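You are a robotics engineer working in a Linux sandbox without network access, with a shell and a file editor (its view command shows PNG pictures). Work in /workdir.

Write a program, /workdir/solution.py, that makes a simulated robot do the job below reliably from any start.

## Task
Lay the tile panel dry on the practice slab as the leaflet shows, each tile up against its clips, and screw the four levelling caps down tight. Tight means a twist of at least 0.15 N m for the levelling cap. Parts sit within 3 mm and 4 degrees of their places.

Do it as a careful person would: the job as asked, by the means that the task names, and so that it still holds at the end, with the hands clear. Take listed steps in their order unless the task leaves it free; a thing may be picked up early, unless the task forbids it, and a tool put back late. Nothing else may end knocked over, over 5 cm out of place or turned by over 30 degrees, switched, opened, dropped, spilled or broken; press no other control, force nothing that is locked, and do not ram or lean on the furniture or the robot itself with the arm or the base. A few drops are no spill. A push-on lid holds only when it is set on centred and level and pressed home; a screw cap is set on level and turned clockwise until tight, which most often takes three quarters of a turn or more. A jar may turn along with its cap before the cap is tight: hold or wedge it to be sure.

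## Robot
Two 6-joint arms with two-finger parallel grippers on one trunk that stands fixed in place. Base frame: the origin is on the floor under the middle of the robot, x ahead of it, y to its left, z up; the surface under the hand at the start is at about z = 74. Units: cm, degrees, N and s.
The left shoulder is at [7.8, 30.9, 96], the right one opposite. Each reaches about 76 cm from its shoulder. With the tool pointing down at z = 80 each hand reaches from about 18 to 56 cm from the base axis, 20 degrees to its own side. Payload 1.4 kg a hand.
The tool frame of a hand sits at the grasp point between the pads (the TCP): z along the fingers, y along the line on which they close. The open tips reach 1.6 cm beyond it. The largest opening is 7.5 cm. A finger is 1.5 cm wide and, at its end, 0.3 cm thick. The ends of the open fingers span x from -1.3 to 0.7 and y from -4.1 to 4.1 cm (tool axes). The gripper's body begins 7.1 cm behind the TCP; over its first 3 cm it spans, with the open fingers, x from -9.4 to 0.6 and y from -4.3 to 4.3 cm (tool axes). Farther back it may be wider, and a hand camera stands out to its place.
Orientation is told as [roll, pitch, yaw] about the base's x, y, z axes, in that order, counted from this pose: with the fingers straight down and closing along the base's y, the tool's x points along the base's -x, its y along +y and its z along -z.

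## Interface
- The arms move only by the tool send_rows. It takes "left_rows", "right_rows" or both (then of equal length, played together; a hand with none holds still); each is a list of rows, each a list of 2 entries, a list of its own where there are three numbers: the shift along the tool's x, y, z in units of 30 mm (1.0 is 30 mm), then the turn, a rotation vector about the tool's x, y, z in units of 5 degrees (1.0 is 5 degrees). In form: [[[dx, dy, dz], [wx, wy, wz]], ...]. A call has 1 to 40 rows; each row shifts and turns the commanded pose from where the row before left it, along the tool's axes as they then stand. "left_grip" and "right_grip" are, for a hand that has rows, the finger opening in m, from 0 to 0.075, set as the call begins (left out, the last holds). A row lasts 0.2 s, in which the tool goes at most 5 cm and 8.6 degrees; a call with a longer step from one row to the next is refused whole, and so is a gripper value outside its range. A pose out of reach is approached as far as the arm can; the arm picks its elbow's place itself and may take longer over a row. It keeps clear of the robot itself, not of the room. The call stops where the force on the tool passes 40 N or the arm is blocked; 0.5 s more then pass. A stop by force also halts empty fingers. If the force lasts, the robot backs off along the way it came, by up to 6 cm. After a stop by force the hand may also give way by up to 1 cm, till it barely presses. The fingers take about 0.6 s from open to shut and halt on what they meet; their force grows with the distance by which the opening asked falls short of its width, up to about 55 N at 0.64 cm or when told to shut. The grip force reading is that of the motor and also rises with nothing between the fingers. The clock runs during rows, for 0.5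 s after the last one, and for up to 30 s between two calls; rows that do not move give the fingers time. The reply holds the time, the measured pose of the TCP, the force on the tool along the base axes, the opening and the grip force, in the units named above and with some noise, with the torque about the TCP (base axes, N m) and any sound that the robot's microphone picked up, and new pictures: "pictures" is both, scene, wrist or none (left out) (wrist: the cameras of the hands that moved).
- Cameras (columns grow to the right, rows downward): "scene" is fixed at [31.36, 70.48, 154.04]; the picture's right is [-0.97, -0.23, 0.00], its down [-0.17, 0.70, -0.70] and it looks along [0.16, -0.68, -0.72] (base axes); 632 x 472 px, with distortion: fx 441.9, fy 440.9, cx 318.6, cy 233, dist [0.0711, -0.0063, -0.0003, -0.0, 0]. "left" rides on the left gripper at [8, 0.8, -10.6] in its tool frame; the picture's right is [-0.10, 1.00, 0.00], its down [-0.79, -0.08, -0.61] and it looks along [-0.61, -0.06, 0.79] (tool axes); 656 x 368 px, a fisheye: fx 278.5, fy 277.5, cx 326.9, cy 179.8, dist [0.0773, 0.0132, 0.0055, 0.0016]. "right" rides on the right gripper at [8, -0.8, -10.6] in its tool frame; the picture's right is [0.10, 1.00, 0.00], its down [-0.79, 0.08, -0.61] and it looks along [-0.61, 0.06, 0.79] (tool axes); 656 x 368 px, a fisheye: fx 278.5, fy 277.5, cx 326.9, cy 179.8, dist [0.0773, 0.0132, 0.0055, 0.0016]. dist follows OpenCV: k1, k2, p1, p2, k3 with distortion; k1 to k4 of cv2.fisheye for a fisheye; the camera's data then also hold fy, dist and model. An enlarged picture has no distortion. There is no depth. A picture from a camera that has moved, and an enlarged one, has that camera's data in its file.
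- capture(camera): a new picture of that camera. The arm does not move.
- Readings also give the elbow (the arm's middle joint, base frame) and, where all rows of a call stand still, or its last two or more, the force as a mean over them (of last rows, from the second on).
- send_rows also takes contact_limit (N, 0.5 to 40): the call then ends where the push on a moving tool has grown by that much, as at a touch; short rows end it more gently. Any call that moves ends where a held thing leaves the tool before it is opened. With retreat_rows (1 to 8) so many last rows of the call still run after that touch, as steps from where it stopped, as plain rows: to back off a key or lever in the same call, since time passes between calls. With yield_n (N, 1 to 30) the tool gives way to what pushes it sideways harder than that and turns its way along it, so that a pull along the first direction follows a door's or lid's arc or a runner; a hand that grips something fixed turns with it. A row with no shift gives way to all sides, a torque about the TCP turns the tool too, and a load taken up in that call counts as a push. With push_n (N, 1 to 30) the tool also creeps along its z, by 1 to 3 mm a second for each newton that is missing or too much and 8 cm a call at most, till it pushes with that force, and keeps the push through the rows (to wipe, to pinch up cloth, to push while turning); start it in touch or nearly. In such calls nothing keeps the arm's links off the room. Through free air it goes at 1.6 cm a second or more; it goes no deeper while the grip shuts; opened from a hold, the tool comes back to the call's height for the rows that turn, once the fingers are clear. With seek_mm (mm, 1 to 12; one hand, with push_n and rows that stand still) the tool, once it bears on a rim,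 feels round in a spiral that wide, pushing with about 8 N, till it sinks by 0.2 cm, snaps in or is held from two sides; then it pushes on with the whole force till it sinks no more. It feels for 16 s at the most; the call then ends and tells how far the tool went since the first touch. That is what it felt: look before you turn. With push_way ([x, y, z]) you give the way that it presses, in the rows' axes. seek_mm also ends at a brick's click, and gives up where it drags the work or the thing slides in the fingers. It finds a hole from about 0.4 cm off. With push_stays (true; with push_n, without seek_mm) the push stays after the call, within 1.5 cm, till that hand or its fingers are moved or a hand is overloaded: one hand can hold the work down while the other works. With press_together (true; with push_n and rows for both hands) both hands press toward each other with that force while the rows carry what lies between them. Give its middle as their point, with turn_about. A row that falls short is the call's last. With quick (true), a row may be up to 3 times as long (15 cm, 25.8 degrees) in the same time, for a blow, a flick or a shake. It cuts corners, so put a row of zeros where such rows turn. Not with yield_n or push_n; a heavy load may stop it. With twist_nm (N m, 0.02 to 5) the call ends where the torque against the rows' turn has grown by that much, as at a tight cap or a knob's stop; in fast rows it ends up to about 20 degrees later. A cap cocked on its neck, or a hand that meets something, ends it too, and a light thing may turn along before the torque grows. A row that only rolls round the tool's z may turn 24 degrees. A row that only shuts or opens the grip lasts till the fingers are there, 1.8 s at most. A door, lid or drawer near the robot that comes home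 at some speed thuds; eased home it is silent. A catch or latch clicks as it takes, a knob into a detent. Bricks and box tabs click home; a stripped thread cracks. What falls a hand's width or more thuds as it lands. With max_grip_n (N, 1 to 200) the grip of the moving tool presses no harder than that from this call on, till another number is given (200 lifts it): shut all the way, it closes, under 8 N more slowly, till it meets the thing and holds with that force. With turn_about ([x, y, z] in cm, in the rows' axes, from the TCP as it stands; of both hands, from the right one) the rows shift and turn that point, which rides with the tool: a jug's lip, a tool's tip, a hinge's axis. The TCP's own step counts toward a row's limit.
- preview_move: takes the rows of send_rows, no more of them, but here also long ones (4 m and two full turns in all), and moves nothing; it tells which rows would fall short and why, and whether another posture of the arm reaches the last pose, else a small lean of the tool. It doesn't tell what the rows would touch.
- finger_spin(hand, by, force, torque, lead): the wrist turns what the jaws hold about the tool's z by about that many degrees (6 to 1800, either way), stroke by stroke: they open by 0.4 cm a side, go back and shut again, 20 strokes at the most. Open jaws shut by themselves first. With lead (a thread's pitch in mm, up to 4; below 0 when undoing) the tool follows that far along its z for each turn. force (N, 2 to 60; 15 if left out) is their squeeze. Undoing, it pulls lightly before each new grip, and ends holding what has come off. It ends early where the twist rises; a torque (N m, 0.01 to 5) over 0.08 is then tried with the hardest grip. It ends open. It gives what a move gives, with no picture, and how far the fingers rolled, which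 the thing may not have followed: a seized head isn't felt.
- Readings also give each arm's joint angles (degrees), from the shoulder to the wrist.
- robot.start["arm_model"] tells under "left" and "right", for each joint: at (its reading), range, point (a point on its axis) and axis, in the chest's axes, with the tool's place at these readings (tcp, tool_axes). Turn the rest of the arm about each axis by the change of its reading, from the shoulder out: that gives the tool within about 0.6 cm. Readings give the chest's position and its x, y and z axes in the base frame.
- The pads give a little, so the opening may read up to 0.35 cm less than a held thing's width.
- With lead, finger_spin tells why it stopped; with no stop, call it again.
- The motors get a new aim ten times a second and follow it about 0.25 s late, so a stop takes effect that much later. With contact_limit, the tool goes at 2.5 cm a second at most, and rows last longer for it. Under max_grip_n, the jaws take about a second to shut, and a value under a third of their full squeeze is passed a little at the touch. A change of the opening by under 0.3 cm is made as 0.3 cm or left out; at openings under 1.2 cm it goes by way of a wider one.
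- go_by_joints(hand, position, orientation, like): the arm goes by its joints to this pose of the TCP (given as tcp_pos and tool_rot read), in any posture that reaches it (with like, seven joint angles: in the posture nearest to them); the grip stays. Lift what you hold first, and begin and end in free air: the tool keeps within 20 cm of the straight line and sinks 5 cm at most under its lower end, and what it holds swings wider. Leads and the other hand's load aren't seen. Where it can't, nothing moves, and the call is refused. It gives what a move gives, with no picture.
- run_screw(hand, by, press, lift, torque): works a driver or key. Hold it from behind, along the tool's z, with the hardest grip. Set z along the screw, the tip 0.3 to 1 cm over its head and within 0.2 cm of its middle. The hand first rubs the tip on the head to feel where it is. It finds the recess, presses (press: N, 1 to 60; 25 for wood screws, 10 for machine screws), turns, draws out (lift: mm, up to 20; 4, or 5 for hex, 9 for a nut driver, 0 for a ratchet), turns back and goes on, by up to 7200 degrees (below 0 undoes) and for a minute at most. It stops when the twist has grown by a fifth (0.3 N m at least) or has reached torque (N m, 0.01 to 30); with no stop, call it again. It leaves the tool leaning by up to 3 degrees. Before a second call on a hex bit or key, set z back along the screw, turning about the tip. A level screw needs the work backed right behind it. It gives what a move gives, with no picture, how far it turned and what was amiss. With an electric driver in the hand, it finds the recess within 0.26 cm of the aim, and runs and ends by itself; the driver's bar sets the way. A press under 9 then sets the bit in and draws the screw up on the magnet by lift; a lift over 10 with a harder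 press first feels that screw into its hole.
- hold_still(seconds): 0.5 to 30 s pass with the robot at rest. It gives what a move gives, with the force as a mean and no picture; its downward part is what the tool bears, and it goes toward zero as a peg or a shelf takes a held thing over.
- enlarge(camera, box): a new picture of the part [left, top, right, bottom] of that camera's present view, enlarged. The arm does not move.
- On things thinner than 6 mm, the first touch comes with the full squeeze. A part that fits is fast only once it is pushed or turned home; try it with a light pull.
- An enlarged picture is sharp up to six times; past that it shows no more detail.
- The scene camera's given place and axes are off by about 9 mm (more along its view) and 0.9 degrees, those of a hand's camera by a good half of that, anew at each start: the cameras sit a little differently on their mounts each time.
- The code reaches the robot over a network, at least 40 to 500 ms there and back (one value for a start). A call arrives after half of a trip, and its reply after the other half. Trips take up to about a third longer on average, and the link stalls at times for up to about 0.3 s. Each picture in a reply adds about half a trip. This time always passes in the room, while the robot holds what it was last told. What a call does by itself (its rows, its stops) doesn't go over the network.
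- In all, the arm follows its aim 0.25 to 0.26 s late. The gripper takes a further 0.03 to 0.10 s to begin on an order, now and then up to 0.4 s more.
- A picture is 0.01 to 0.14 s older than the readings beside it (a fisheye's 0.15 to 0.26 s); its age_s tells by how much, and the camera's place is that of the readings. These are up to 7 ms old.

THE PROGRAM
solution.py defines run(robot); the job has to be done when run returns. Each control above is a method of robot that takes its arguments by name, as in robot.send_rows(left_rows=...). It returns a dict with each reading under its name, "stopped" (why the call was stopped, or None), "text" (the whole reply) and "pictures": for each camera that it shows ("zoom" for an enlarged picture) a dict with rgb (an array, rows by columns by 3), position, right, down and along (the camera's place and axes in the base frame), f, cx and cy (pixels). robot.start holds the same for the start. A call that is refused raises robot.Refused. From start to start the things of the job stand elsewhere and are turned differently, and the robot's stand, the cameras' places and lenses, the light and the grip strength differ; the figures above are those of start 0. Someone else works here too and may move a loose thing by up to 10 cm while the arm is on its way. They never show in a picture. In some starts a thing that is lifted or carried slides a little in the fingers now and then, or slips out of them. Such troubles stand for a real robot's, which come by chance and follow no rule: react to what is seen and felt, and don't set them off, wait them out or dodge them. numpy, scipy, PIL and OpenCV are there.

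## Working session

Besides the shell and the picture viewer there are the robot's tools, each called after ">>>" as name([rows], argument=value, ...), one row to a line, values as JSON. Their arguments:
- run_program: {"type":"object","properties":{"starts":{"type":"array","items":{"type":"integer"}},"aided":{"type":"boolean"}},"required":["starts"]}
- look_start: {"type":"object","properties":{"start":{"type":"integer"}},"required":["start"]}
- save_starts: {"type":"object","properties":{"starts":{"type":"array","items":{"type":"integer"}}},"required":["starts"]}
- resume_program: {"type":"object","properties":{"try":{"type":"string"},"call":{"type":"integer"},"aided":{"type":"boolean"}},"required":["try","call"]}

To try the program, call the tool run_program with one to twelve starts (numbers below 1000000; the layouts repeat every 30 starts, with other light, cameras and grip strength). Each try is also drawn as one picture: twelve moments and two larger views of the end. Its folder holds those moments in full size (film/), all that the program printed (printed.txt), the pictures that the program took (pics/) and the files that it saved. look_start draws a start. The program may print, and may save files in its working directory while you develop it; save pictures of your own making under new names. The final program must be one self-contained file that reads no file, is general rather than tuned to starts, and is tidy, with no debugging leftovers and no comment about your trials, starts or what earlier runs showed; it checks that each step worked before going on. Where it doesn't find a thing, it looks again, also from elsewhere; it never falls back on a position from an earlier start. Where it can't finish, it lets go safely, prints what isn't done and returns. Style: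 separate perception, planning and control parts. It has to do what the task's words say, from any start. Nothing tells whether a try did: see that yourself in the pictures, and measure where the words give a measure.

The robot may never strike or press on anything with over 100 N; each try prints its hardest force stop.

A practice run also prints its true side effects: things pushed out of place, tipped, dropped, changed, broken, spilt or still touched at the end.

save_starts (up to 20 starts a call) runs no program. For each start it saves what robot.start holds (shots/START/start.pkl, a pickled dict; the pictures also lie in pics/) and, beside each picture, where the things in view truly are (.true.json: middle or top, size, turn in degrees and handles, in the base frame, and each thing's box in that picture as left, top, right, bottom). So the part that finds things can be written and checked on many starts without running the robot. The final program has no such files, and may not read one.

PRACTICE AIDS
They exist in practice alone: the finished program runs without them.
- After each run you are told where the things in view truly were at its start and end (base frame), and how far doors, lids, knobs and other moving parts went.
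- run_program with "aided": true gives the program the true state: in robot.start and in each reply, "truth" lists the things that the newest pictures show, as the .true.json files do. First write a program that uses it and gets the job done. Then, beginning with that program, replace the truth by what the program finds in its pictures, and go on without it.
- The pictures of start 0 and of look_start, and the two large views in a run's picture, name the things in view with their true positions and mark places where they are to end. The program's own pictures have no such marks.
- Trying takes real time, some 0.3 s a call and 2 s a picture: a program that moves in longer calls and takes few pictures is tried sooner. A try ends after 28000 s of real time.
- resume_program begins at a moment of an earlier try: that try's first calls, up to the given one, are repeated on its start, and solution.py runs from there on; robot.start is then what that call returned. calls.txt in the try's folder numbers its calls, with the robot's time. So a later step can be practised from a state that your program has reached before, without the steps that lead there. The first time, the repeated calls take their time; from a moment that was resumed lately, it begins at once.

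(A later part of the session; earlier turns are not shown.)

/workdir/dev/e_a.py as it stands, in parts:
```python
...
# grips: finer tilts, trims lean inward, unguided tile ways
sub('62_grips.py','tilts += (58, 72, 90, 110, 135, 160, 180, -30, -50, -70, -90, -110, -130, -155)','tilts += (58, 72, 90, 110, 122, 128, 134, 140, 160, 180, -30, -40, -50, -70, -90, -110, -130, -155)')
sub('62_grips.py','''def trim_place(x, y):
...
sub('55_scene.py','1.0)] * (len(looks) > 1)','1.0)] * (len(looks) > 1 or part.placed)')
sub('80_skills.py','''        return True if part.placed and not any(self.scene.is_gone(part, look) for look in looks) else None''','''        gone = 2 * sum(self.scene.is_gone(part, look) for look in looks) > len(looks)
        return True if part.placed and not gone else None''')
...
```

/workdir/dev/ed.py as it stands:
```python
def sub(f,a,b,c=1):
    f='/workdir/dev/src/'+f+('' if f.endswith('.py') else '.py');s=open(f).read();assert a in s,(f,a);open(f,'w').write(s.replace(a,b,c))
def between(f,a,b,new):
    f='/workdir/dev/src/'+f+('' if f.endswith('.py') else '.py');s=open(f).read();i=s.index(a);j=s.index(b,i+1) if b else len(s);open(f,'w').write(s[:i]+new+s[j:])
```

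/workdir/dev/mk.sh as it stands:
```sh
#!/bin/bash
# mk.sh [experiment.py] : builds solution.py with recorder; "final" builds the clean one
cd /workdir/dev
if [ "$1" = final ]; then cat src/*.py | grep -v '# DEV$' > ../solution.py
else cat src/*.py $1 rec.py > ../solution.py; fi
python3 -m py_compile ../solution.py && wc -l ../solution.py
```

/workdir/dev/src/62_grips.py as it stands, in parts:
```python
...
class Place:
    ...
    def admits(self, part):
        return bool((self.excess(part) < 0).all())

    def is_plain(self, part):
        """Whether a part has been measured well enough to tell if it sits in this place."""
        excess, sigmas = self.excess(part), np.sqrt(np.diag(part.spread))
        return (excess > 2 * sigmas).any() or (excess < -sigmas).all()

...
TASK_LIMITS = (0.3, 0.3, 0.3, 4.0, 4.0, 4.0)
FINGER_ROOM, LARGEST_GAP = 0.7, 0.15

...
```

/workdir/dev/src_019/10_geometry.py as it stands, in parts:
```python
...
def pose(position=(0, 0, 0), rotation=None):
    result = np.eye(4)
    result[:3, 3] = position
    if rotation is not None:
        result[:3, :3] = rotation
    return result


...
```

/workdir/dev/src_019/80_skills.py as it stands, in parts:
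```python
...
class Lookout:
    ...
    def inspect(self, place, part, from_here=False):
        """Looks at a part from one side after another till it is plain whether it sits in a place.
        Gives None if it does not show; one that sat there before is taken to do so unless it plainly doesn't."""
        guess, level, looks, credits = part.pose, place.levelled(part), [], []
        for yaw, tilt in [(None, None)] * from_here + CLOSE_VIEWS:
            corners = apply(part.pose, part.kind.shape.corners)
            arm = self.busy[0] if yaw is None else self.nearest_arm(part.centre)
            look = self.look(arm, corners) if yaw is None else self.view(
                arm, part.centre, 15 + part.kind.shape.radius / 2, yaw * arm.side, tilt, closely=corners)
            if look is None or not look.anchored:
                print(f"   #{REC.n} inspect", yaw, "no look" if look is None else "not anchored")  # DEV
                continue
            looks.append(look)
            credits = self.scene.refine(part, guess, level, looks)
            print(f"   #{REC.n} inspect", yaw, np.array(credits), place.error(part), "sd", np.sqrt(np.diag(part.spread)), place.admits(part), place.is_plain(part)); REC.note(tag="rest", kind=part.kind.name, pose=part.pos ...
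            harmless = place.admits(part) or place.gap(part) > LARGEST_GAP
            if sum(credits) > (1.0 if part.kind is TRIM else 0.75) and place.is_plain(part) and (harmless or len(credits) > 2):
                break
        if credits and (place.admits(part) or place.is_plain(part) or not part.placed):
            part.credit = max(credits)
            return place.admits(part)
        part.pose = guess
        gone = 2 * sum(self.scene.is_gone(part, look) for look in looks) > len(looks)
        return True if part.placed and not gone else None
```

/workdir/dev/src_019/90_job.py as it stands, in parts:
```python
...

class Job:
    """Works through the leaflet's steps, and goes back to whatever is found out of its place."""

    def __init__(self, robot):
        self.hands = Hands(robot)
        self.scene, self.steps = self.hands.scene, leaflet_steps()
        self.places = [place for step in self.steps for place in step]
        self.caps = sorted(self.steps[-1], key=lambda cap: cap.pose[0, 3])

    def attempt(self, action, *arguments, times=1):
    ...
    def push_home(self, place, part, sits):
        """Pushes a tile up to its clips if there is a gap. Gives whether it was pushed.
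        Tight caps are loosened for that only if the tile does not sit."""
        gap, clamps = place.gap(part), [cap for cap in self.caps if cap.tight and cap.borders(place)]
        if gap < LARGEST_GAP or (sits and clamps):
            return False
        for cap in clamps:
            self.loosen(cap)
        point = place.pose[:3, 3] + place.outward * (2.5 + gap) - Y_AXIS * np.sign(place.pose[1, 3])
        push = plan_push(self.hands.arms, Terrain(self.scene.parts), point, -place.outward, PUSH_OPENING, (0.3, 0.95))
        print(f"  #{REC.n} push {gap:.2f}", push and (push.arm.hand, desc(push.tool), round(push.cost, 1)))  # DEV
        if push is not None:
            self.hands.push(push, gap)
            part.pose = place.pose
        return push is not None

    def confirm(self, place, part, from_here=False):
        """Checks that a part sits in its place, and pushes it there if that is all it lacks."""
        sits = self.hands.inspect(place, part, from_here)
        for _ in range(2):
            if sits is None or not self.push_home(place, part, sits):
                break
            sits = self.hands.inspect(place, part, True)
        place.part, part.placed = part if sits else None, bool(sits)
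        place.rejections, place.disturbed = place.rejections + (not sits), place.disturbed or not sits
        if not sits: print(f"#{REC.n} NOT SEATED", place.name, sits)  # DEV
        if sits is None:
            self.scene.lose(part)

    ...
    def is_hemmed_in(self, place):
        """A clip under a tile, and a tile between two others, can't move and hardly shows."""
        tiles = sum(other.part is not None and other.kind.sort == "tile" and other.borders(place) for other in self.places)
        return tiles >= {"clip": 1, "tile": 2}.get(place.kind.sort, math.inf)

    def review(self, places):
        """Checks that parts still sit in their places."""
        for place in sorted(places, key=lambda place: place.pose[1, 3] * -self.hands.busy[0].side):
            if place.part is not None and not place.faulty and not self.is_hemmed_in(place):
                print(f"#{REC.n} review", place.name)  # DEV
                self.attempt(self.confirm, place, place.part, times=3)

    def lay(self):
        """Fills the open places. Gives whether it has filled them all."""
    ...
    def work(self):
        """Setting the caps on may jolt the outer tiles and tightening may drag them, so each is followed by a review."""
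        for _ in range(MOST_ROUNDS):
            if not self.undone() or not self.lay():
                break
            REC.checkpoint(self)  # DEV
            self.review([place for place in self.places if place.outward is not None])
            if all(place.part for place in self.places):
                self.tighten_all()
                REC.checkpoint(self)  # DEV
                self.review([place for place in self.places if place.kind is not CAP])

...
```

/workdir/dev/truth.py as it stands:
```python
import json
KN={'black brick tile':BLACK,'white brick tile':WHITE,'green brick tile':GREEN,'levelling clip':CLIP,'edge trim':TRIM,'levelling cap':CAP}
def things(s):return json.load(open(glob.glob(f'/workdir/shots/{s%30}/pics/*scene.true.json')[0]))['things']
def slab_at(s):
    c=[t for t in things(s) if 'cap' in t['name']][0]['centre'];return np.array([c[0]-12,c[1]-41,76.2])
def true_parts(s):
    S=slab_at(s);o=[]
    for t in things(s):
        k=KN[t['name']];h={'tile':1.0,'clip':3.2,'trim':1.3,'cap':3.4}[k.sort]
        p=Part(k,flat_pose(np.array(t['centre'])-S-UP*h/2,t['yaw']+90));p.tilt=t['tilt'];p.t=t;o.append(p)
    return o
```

```bash
cd /workdir/dev; cat > /tmp/p2.py <<'EOF'
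from ed import *
J='90_job'
sub(J,'''        self.caps = sorted(self.steps[-1], key=lambda cap: cap.pose[0, 3])
''','''        self.caps = sorted(self.steps[-1], key=tightening_order)
''')
sub(J,'''class Job:
''','''def tightening_order(cap):
    """A turning cap drags the tiles under it along. Of the two caps on an outer row's
    middle tile, the one that drags it toward its clips comes first."""
    x, y = cap.pose[:2, 3]
    return x, -x * y


class Job:
''')
sub(J,'''        Tight caps are loosened for that only if the tile does not sit."""''','''        Tight caps are loosened for that only if the gap is wide or the tile does not sit."""''')
sub(J,'''        if gap < LARGEST_GAP or (sits and clamps):''','''        if gap < (LARGEST_CLAMPED_GAP if sits and clamps else LARGEST_GAP):''')
sub('62_grips','FINGER_ROOM, LARGEST_GAP = 0.7, 0.15','FINGER_ROOM, LARGEST_GAP, LARGEST_CLAMPED_GAP = 0.7, 0.15, 0.35')
sub(J,'''        place.part, part.placed = part if sits else None, bool(sits)
''','''        place.part, part.placed, place.faulty = part if sits else None, bool(sits), False
''')
sub(J,'''            if place.part is not None and not place.faulty and not self.is_hemmed_in(place):''','''            if place.part is not None and not self.is_hemmed_in(place):''')
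sub(J,'''            if all(place.part for place in self.places):
''','''            if self.lay():
''')
S='80_skills'
sub(S,'''        if credits and (place.admits(part) or place.is_plain(part) or not part.placed):
''','''        if credits and (harmless or place.is_plain(part) or not part.placed):
''')
EOF
PYTHONPATH=. python3 /tmp/p2.py; sed -n '/def inspect/,$p' src/80_skills.py; cat mock.py | head -60
```

```text
    def inspect(self, place, part, from_here=False):
        """Looks at a part from one side after another till it is plain whether it sits in a place.
        Gives None if it does not show; one that sat there before is taken to do so unless it plainly doesn't."""
        guess, level, looks, credits = part.pose, place.levelled(part), [], []
        for yaw, tilt in [(None, None)] * from_here + CLOSE_VIEWS:
            corners = apply(part.pose, part.kind.shape.corners)
            arm = self.busy[0] if yaw is None else self.nearest_arm(part.centre)
            look = self.look(arm, corners) if yaw is None else self.view(
                arm, part.centre, 15 + part.kind.shape.radius / 2, yaw * arm.side, tilt, closely=corners)
            if look is None or not look.anchored:
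                print(f"   #{REC.n} inspect", yaw, "no look" if look is None else "not anchored")  # DEV
                continue
            looks.append(look)
            credits = self.scene.refine(part, guess, level, looks)
            print(f"   #{REC.n} inspect", yaw, np.array(credits), place.error(part), "sd", np.sqrt(np.diag(part.spread)), place.admits(part), place.is_plain(part)); REC.note(tag="rest", kind=part.kind.name, pose=part.pose, place=place.pose)  # DEV
            harmless = place.admits(part) or place.gap(part) > LARGEST_GAP
            if sum(credits) > (1.0 if part.kind is TRIM else 0.75) and place.is_plain(part) and (harmless or len(credits) > 2):
                break
        if credits and (harmless or place.is_plain(part) or not part.placed):
            part.credit = max(credits)
            return place.admits(part)
        part.pose = guess
        gone = 2 * sum(self.scene.is_gone(part, look) for look in looks) > len(looks)
        return True if part.placed and not gone else None
# logic test: ideal robot, fake vision, injected faults.  python3 mock.py START FAULTRATE [v]
exec(open('/workdir/dev/lib.py').read());exec(open('/workdir/dev/truth.py').read())
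import random,io,traceback,collections
def desc(T):return ''
class R_:
    n=0
    def note(s,**k):pass
    def checkpoint(s,j):pass
REC=R_()
Lag.lead=lambda s,*a:np.zeros(6);Lag.learn=lambda s,*a:None
Arm.give=lambda s,*a:np.zeros(6)
PL=[p for st in leaflet_steps() for p in st]
class Mock:
    class Refused(Exception):pass
    def __init__(s,start,f):
        s.f=f;s.S=slab_at(start);s.P=true_parts(start);s.t=0;s.cnt=collections.Counter()
        while sum(p.kind is CAP for p in s.P)<4:s.P.append(Part(CAP,flat_pose((12,41-6*sum(p.kind is CAP for p in s.P),-1))))
        s.st=pickle.load(open(f'/workdir/shots/{start%30}/start.pkl','rb'))
        s.L={h:Linkage(1 if h=='left' else -1,s.st['chest position']) for h in('left','right')}
        s.T={h:read_pose(s.st,h) for h in s.L};s.w={h:7.5 for h in s.L};s.held={h:None for h in s.L}
        s.start=dict(s.st,**s.reply())
        s.start['pictures']=s.st['pictures']
    def work(s,h):return shifted(s.T[h],-s.S)
    def reply(s,stopped=None):
        r=dict(stopped=stopped,text='',pictures={'left':None,'right':None})
        for h in s.L:
            T=s.T[h];r[h+'_tcp_pos']=T[:3,3].copy();r[h+'_tool_rot']=Rotation.from_matrix(T[:3,:3]@FINGERS_DOWN).as_euler('xyz',degrees=True)
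            r[h+'_joint angles']=np.insert(s.L[h].joints(T),2,0);r[h+'_grip_width']=s.w[h];r[h+'_contact_force']=r[h+'_moment']=[0,0,0]
        return r
    def luck(s,p,name):
        x=random.random()<p*s.f;s.cnt[name]+=x;return x
    def drop(s,h,wild=False):
        p=s.held[h][0];s.held[h]=None
        for pl in PL:
            if pl.kind is p.kind and not wild:
                e=pl.error(p)
                if norm(e[:2])<1.0 and e[2]<1.6:
                    p.pose=flat_pose(pl.pose[:3,3]+(UP*max(e[2],0) if p.kind is CAP else 0)+(pl.outward*e[0]*pl.outward[0] if pl.outward is not None else 0))
                    if s.luck(.15,'misseat') and not getattr(p,'spun',0)>100:p.pose=shifted(p.pose,(.0,.5,.2))
                    return
        c=p.centre+(np.r_[np.random.randn(2)*2,0] if wild else 0)
        z=Terrain([q for q in s.P if q is not p]).heights(c[None])[0]
        p.pose=flat_pose((*c[:2],min(z,1.0)),yaw_of(p.pose))
    def send_rows(s,**k):
        h='left' if 'left_rows' in k else 'right';rows=k[h+'_rows'];REC.n+=1;s.t+=.2*len(rows)+.9
        assert 1<=len(rows)<=40
        if s.luck(.002,'refused'):raise s.Refused('mock')
        g=k.get(h+'_grip')
        if g is not None:
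            assert 0<=g<=.075;g*=100
            if s.held[h] and g>s.w[h]:s.drop(h)
            if not s.held[h]:
                s.w[h]=g;W=s.work(h);mid=apply(W,(0,0,.8))
                p=min(s.P,key=lambda p:p.distance(mid[None])[0])
                if g==0 and p.distance(mid[None])[0]<.5 and not s.luck(.08,'miss'):
                    pts=apply(inverse(W)@p.pose,p.kind.shape.skin[0]);pts=pts[(abs(pts[:,0])<1.2)&(pts[:,2]<1.4)&(pts[:,2]>-1)]
                    s.w[h]=np.ptp(pts[:,1])-.1 if len(pts) else 0;s.held[h]=(p,inverse(W)@p.pose)
        for d,w in rows:
            assert norm(d)*3<=5.0 and norm(w)*5<=8.6
            if norm(d)>.01 and s.luck(.0006,'force'):return s.reply('the force passed 40 N')
```

```bash
cd /workdir/dev; ./mk.sh; (timeout 500 python3 mock.py 2 1.0 | tail -4) & (timeout 500 python3 mock.py 14 0 | tail -4); wait
```

```text
2884 ../solution.py
14 calls 681 robot s 1826 cpu 42 {} BAD [] caps [np.float64(0.0), np.float64(-0.27), np.float64(-0.28), np.float64(-0.23)] ['The panel is laid and its caps are tight.', '']
2 calls 677 robot s 1367 cpu 43 {'refused': 2, 'force': 3, 'nudge': 4, 'noslab': 1, 'unanch': 3, 'refused2': 2, 'slip': 2, 'misseat': 2} BAD ['the green tile in the far row at y = 10', 'the white tile in the near row at y = 0', 'the cap at x = 3, y = 5', 'the cap at x = 3, y = -5', 'the cap at x = -3, y = 5', 'the cap at x = -3, y = -5'] caps [np.float64(48.0), np.float64(48.0), np.float64(48.0), np.float64(48.0)] ['lace; the cap at x = 3, y = -5 is not in place; the cap at x = -3, y = 5 is not in place; the cap at x = -3, y = -5 is not in place; the green tile in the far row at y = 10 does not seem to sit well.', '']
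```

```bash
cd /workdir/dev; sed -n 60,140p mock.py; grep -n "^#\|Not done\|NOT" /tmp/mock2.txt | tail -70 | cut -c1-170
```

```text
            if norm(d)>.01 and s.luck(.0006,'force'):return s.reply('the force passed 40 N')
            s.T[h]=s.T[h]@pose(np.array(d)*3,turn(np.array(w)*5))
            if s.held[h]:
                p,rel=s.held[h]
                if 'twist_nm' in k and p.kind is CAP:
                    dy=-(s.T[h][:3,:3]@np.array(w)*5)[2];p.pose=shifted(p.pose,-UP*dy/360*.3);p.spun=getattr(p,'spun',0)+dy
                    tq=(1.0-p.pose[2,3])*1200*.02
                    if tq>k['twist_nm'] and dy>0:return s.reply('the torque has grown')
                elif getattr(p,'spun',0)==0 or 'twist_nm' not in k and p.kind is not CAP:p.pose=s.work(h)@rel
                else:p.pose=s.work(h)@rel
                if 'twist_nm' not in k and s.luck(.001,'slip'):
                    s.drop(h,True);s.w[h]=0;return s.reply('the held thing left')
        if s.luck(.004,'nudge'):
            p=random.choice(s.P)
            if not over_slab(p.centre):
                q=Part(p.kind,shifted(p.pose,np.r_[np.random.randn(2)*3,0]))
                if not over_slab(q.centre,6) and (abs(q.centre[:2])<(18,50)).all() and all(o is p or o.distance(apply(q.pose,q.kind.shape.skin[0])).min()>.5 for o in s.P):p.pose=q.pose
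        return s.reply()
    def go_by_joints(s,hand,position,orientation,like):
        REC.n+=1;s.t+=1.5
        if s.luck(.05,'refused2'):raise s.Refused('mock')
        s.T[hand]=pose(position,Rotation.from_euler('xyz',orientation,degrees=True).as_matrix()@FINGERS_DOWN);return s.reply()
def fs(e,*a):
    e.calibration.state[:]=0;e.calibration.base=pose(-M.S);e.knows_slab=not M.luck(.2,'noslab')
Eye.find_slab=fs;Eye.learn_from_slab=lambda e,*a:not M.luck(.03,'unanch');Eye.learn_from_fingers=lambda e,l:True;Eye.last=None
Eye.look=lambda e,p,j,sl,o:(setattr(e,'joints',j),setattr(e,'slack',sl),e._update(Look([],None,None,o)))[-1]
Arm.enlarge=lambda *a:None
def inview(p,look):
    c=look.in_camera(p.centre);return norm(c)<45 and unit(c)[2]>.65
def update(sc,look,sought=None):
    for p in list(sc.parts):
        if not p.placed and inview(p,look):
            q=min((q for q in M.P if q.kind is p.kind),key=lambda q:norm(q.centre-p.centre))
            if norm(q.centre-p.centre)<1:p.pose=q.pose.copy()
            else:sc.lose(p)
    for q in M.P:
        if q.kind in sc.lacking() and inview(q,look) and not any(p.kind is q.kind and norm(p.centre-q.centre)<1.7 for p in sc.parts):
            sc.parts.append(Part(q.kind,q.pose.copy(),spread_of(.05,.5),.9))
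Scene.update=update
def refine(sc,p,guess,level,looks):
    q=min((q for q in M.P if q.kind is p.kind),key=lambda q:norm(q.pose[:3,3]-guess[:3,3]))
    if norm(q.centre-apply(guess,p.kind.shape.centre))>1.5:return []
    p.pose,p.spread=q.pose.copy(),spread_of(.03,.2);return [.9]*len(looks)
Scene.refine=refine;Scene.is_gone=lambda *a:True
def find_in_hand(kind,guess,look,others):
    for h in M.held:
        if M.held[h]:
            p=M.held[h][0];return min(p.pose@symmetries(kind),key=lambda T:norm(T-guess)),False
    return None,False
_push=Hands.push
def push(h,pu,d):
    _push(h,pu,d);c=apply(pu.tool,(0,0,1))+pu.direction*3
    p=min(M.P,key=lambda p:norm(p.centre-c))
    if not M.luck(.2,'badpush'):p.pose=shifted(p.pose,pu.direction*d)
Hands.push=push
_screw=Hands.screw
def screw(h,st,ht):
    r=_screw(h,st,ht)
    if M.luck(.2,'drag'):
        p=min((p for p in M.P if p.kind.sort=='tile' and abs(p.centre[0])>3),key=lambda p:norm(p.centre-st.foot));p.pose=shifted(p.pose,X_AXIS*np.sign(p.centre[0])*.4)
    return r
Hands.screw=screw
st=int(sys.argv[1]);random.seed(st);np.random.seed(st);M=Mock(st,float(sys.argv[2]));t0=time.time();buf=io.StringIO()
try:
    with contextlib.redirect_stdout(sys.stdout if len(sys.argv)>3 else buf):run(M)
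except Exception:traceback.print_exc()
open(f'/tmp/mock{st}.txt','w').write(buf.getvalue())
bad=[pl.name for pl in PL if not any(q.kind is pl.kind and pl.admits(q) for q in M.P)]
print(st,'calls',REC.n,'robot s %.0f cpu %.0f'%(M.t,time.time()-t0),dict(+M.cnt),'BAD',bad,'caps',[round((1-p.pose[2,3])*24,2) for p in M.P if p.kind is CAP],buf.getvalue()[-200:].split('\n')[-2:])
377:#548 review the white tile in the far row at y = 0
379:#550 no pick for the white tile in the near row at y = 0 [-5.06 -2.73  0.5 ] 0.0
380:#550 looking for white tile [-5.06 -2.73  0.5 ]
382:#552 review the green tile in the far row at y = -10
384:#554 review the green tile in the near row at y = -10
386:#556 review the black tile in the middle row at y = 0
388:#558 review the white tile in the far row at y = 0
390:#560 no pick for the white tile in the near row at y = 0 [-5.06 -2.73  0.5 ] 0.0
391:#560 looking for white tile [-5.06 -2.73  0.5 ]
393:#562 review the green tile in the far row at y = -10
395:#564 review the green tile in the near row at y = -10
397:#566 review the black tile in the middle row at y = 0
399:#569 review the white tile in the far row at y = 0
401:#571 no pick for the white tile in the near row at y = 0 [-5.06 -2.73  0.5 ] 0.0
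402:#571 looking for white tile [-5.06 -2.73  0.5 ]
404:#573 review the green tile in the far row at y = -10
406:#575 review the green tile in the near row at y = -10
408:#577 review the black tile in the middle row at y = 0
410:#579 review the white tile in the far row at y = 0
412:#581 no pick for the white tile in the near row at y = 0 [-5.06 -2.73  0.5 ] 0.0
413:#581 looking for white tile [-5.06 -2.73  0.5 ]
415:#583 review the green tile in the far row at y = -10
417:#585 review the green tile in the near row at y = -10
419:#587 review the black tile in the middle row at y = 0
421:#590 review the white tile in the far row at y = 0
423:#592 no pick for the white tile in the near row at y = 0 [-5.06 -2.73  0.5 ] 0.0
424:#592 looking for white tile [-5.06 -2.73  0.5 ]
426:#594 review the green tile in the far row at y = -10
428:#596 review the green tile in the near row at y = -10
430:#598 review the black tile in the middle row at y = 0
432:#600 review the white tile in the far row at y = 0
434:#602 no pick for the white tile in the near row at y = 0 [-5.06 -2.73  0.5 ] 0.0
435:#602 looking for white tile [-5.06 -2.73  0.5 ]
437:#604 review the green tile in the far row at y = -10
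439:#606 review the green tile in the near row at y = -10
441:#608 review the black tile in the middle row at y = 0
443:#611 review the white tile in the far row at y = 0
445:#613 no pick for the white tile in the near row at y = 0 [-5.06 -2.73  0.5 ] 0.0
446:#613 looking for white tile [-5.06 -2.73  0.5 ]
448:#615 review the green tile in the far row at y = -10
449:#617 STOPPED in confirm: the force passed 40 N
451:#622 review the green tile in the near row at y = -10
453:#624 review the black tile in the middle row at y = 0
455:#626 review the white tile in the far row at y = 0
457:#628 no pick for the white tile in the near row at y = 0 [-5.06 -2.73  0.5 ] 0.0
458:#628 looking for white tile [-5.06 -2.73  0.5 ]
460:#630 review the green tile in the far row at y = -10
462:#632 review the green tile in the near row at y = -10
464:#634 review the black tile in the middle row at y = 0
466:#636 review the white tile in the far row at y = 0
468:#638 no pick for the white tile in the near row at y = 0 [-5.06 -2.73  0.5 ] 0.0
469:#638 looking for white tile [-5.06 -2.73  0.5 ]
471:#641 review the green tile in the far row at y = -10
472:#644 STOPPED in confirm: refused: mock
474:#649 review the green tile in the near row at y = -10
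476:#651 review the black tile in the middle row at y = 0
478:#653 review the white tile in the far row at y = 0
480:#655 no pick for the white tile in the near row at y = 0 [-5.06 -2.73  0.5 ] 0.0
481:#655 looking for white tile [-5.06 -2.73  0.5 ]
483:#657 review the green tile in the far row at y = -10
485:#659 review the green tile in the near row at y = -10
487:#661 review the black tile in the middle row at y = 0
489:#663 review the white tile in the far row at y = 0
491:#665 no pick for the white tile in the near row at y = 0 [-5.06 -2.73  0.5 ] 0.0
492:#665 looking for white tile [-5.06 -2.73  0.5 ]
494:#668 review the green tile in the far row at y = -10
496:#670 review the green tile in the near row at y = -10
498:#672 review the black tile in the middle row at y = 0
500:#674 review the white tile in the far row at y = 0
502:Not done: the white tile in the near row at y = 0 is not in place; the cap at x = 3, y = 5 is not in place; the cap at x = 3, y = -5 is not in place; the cap at x = -
```

```bash
cd /workdir/dev; cp -r src src_020; ./mk.sh
```

```text
2884 ../solution.py
```

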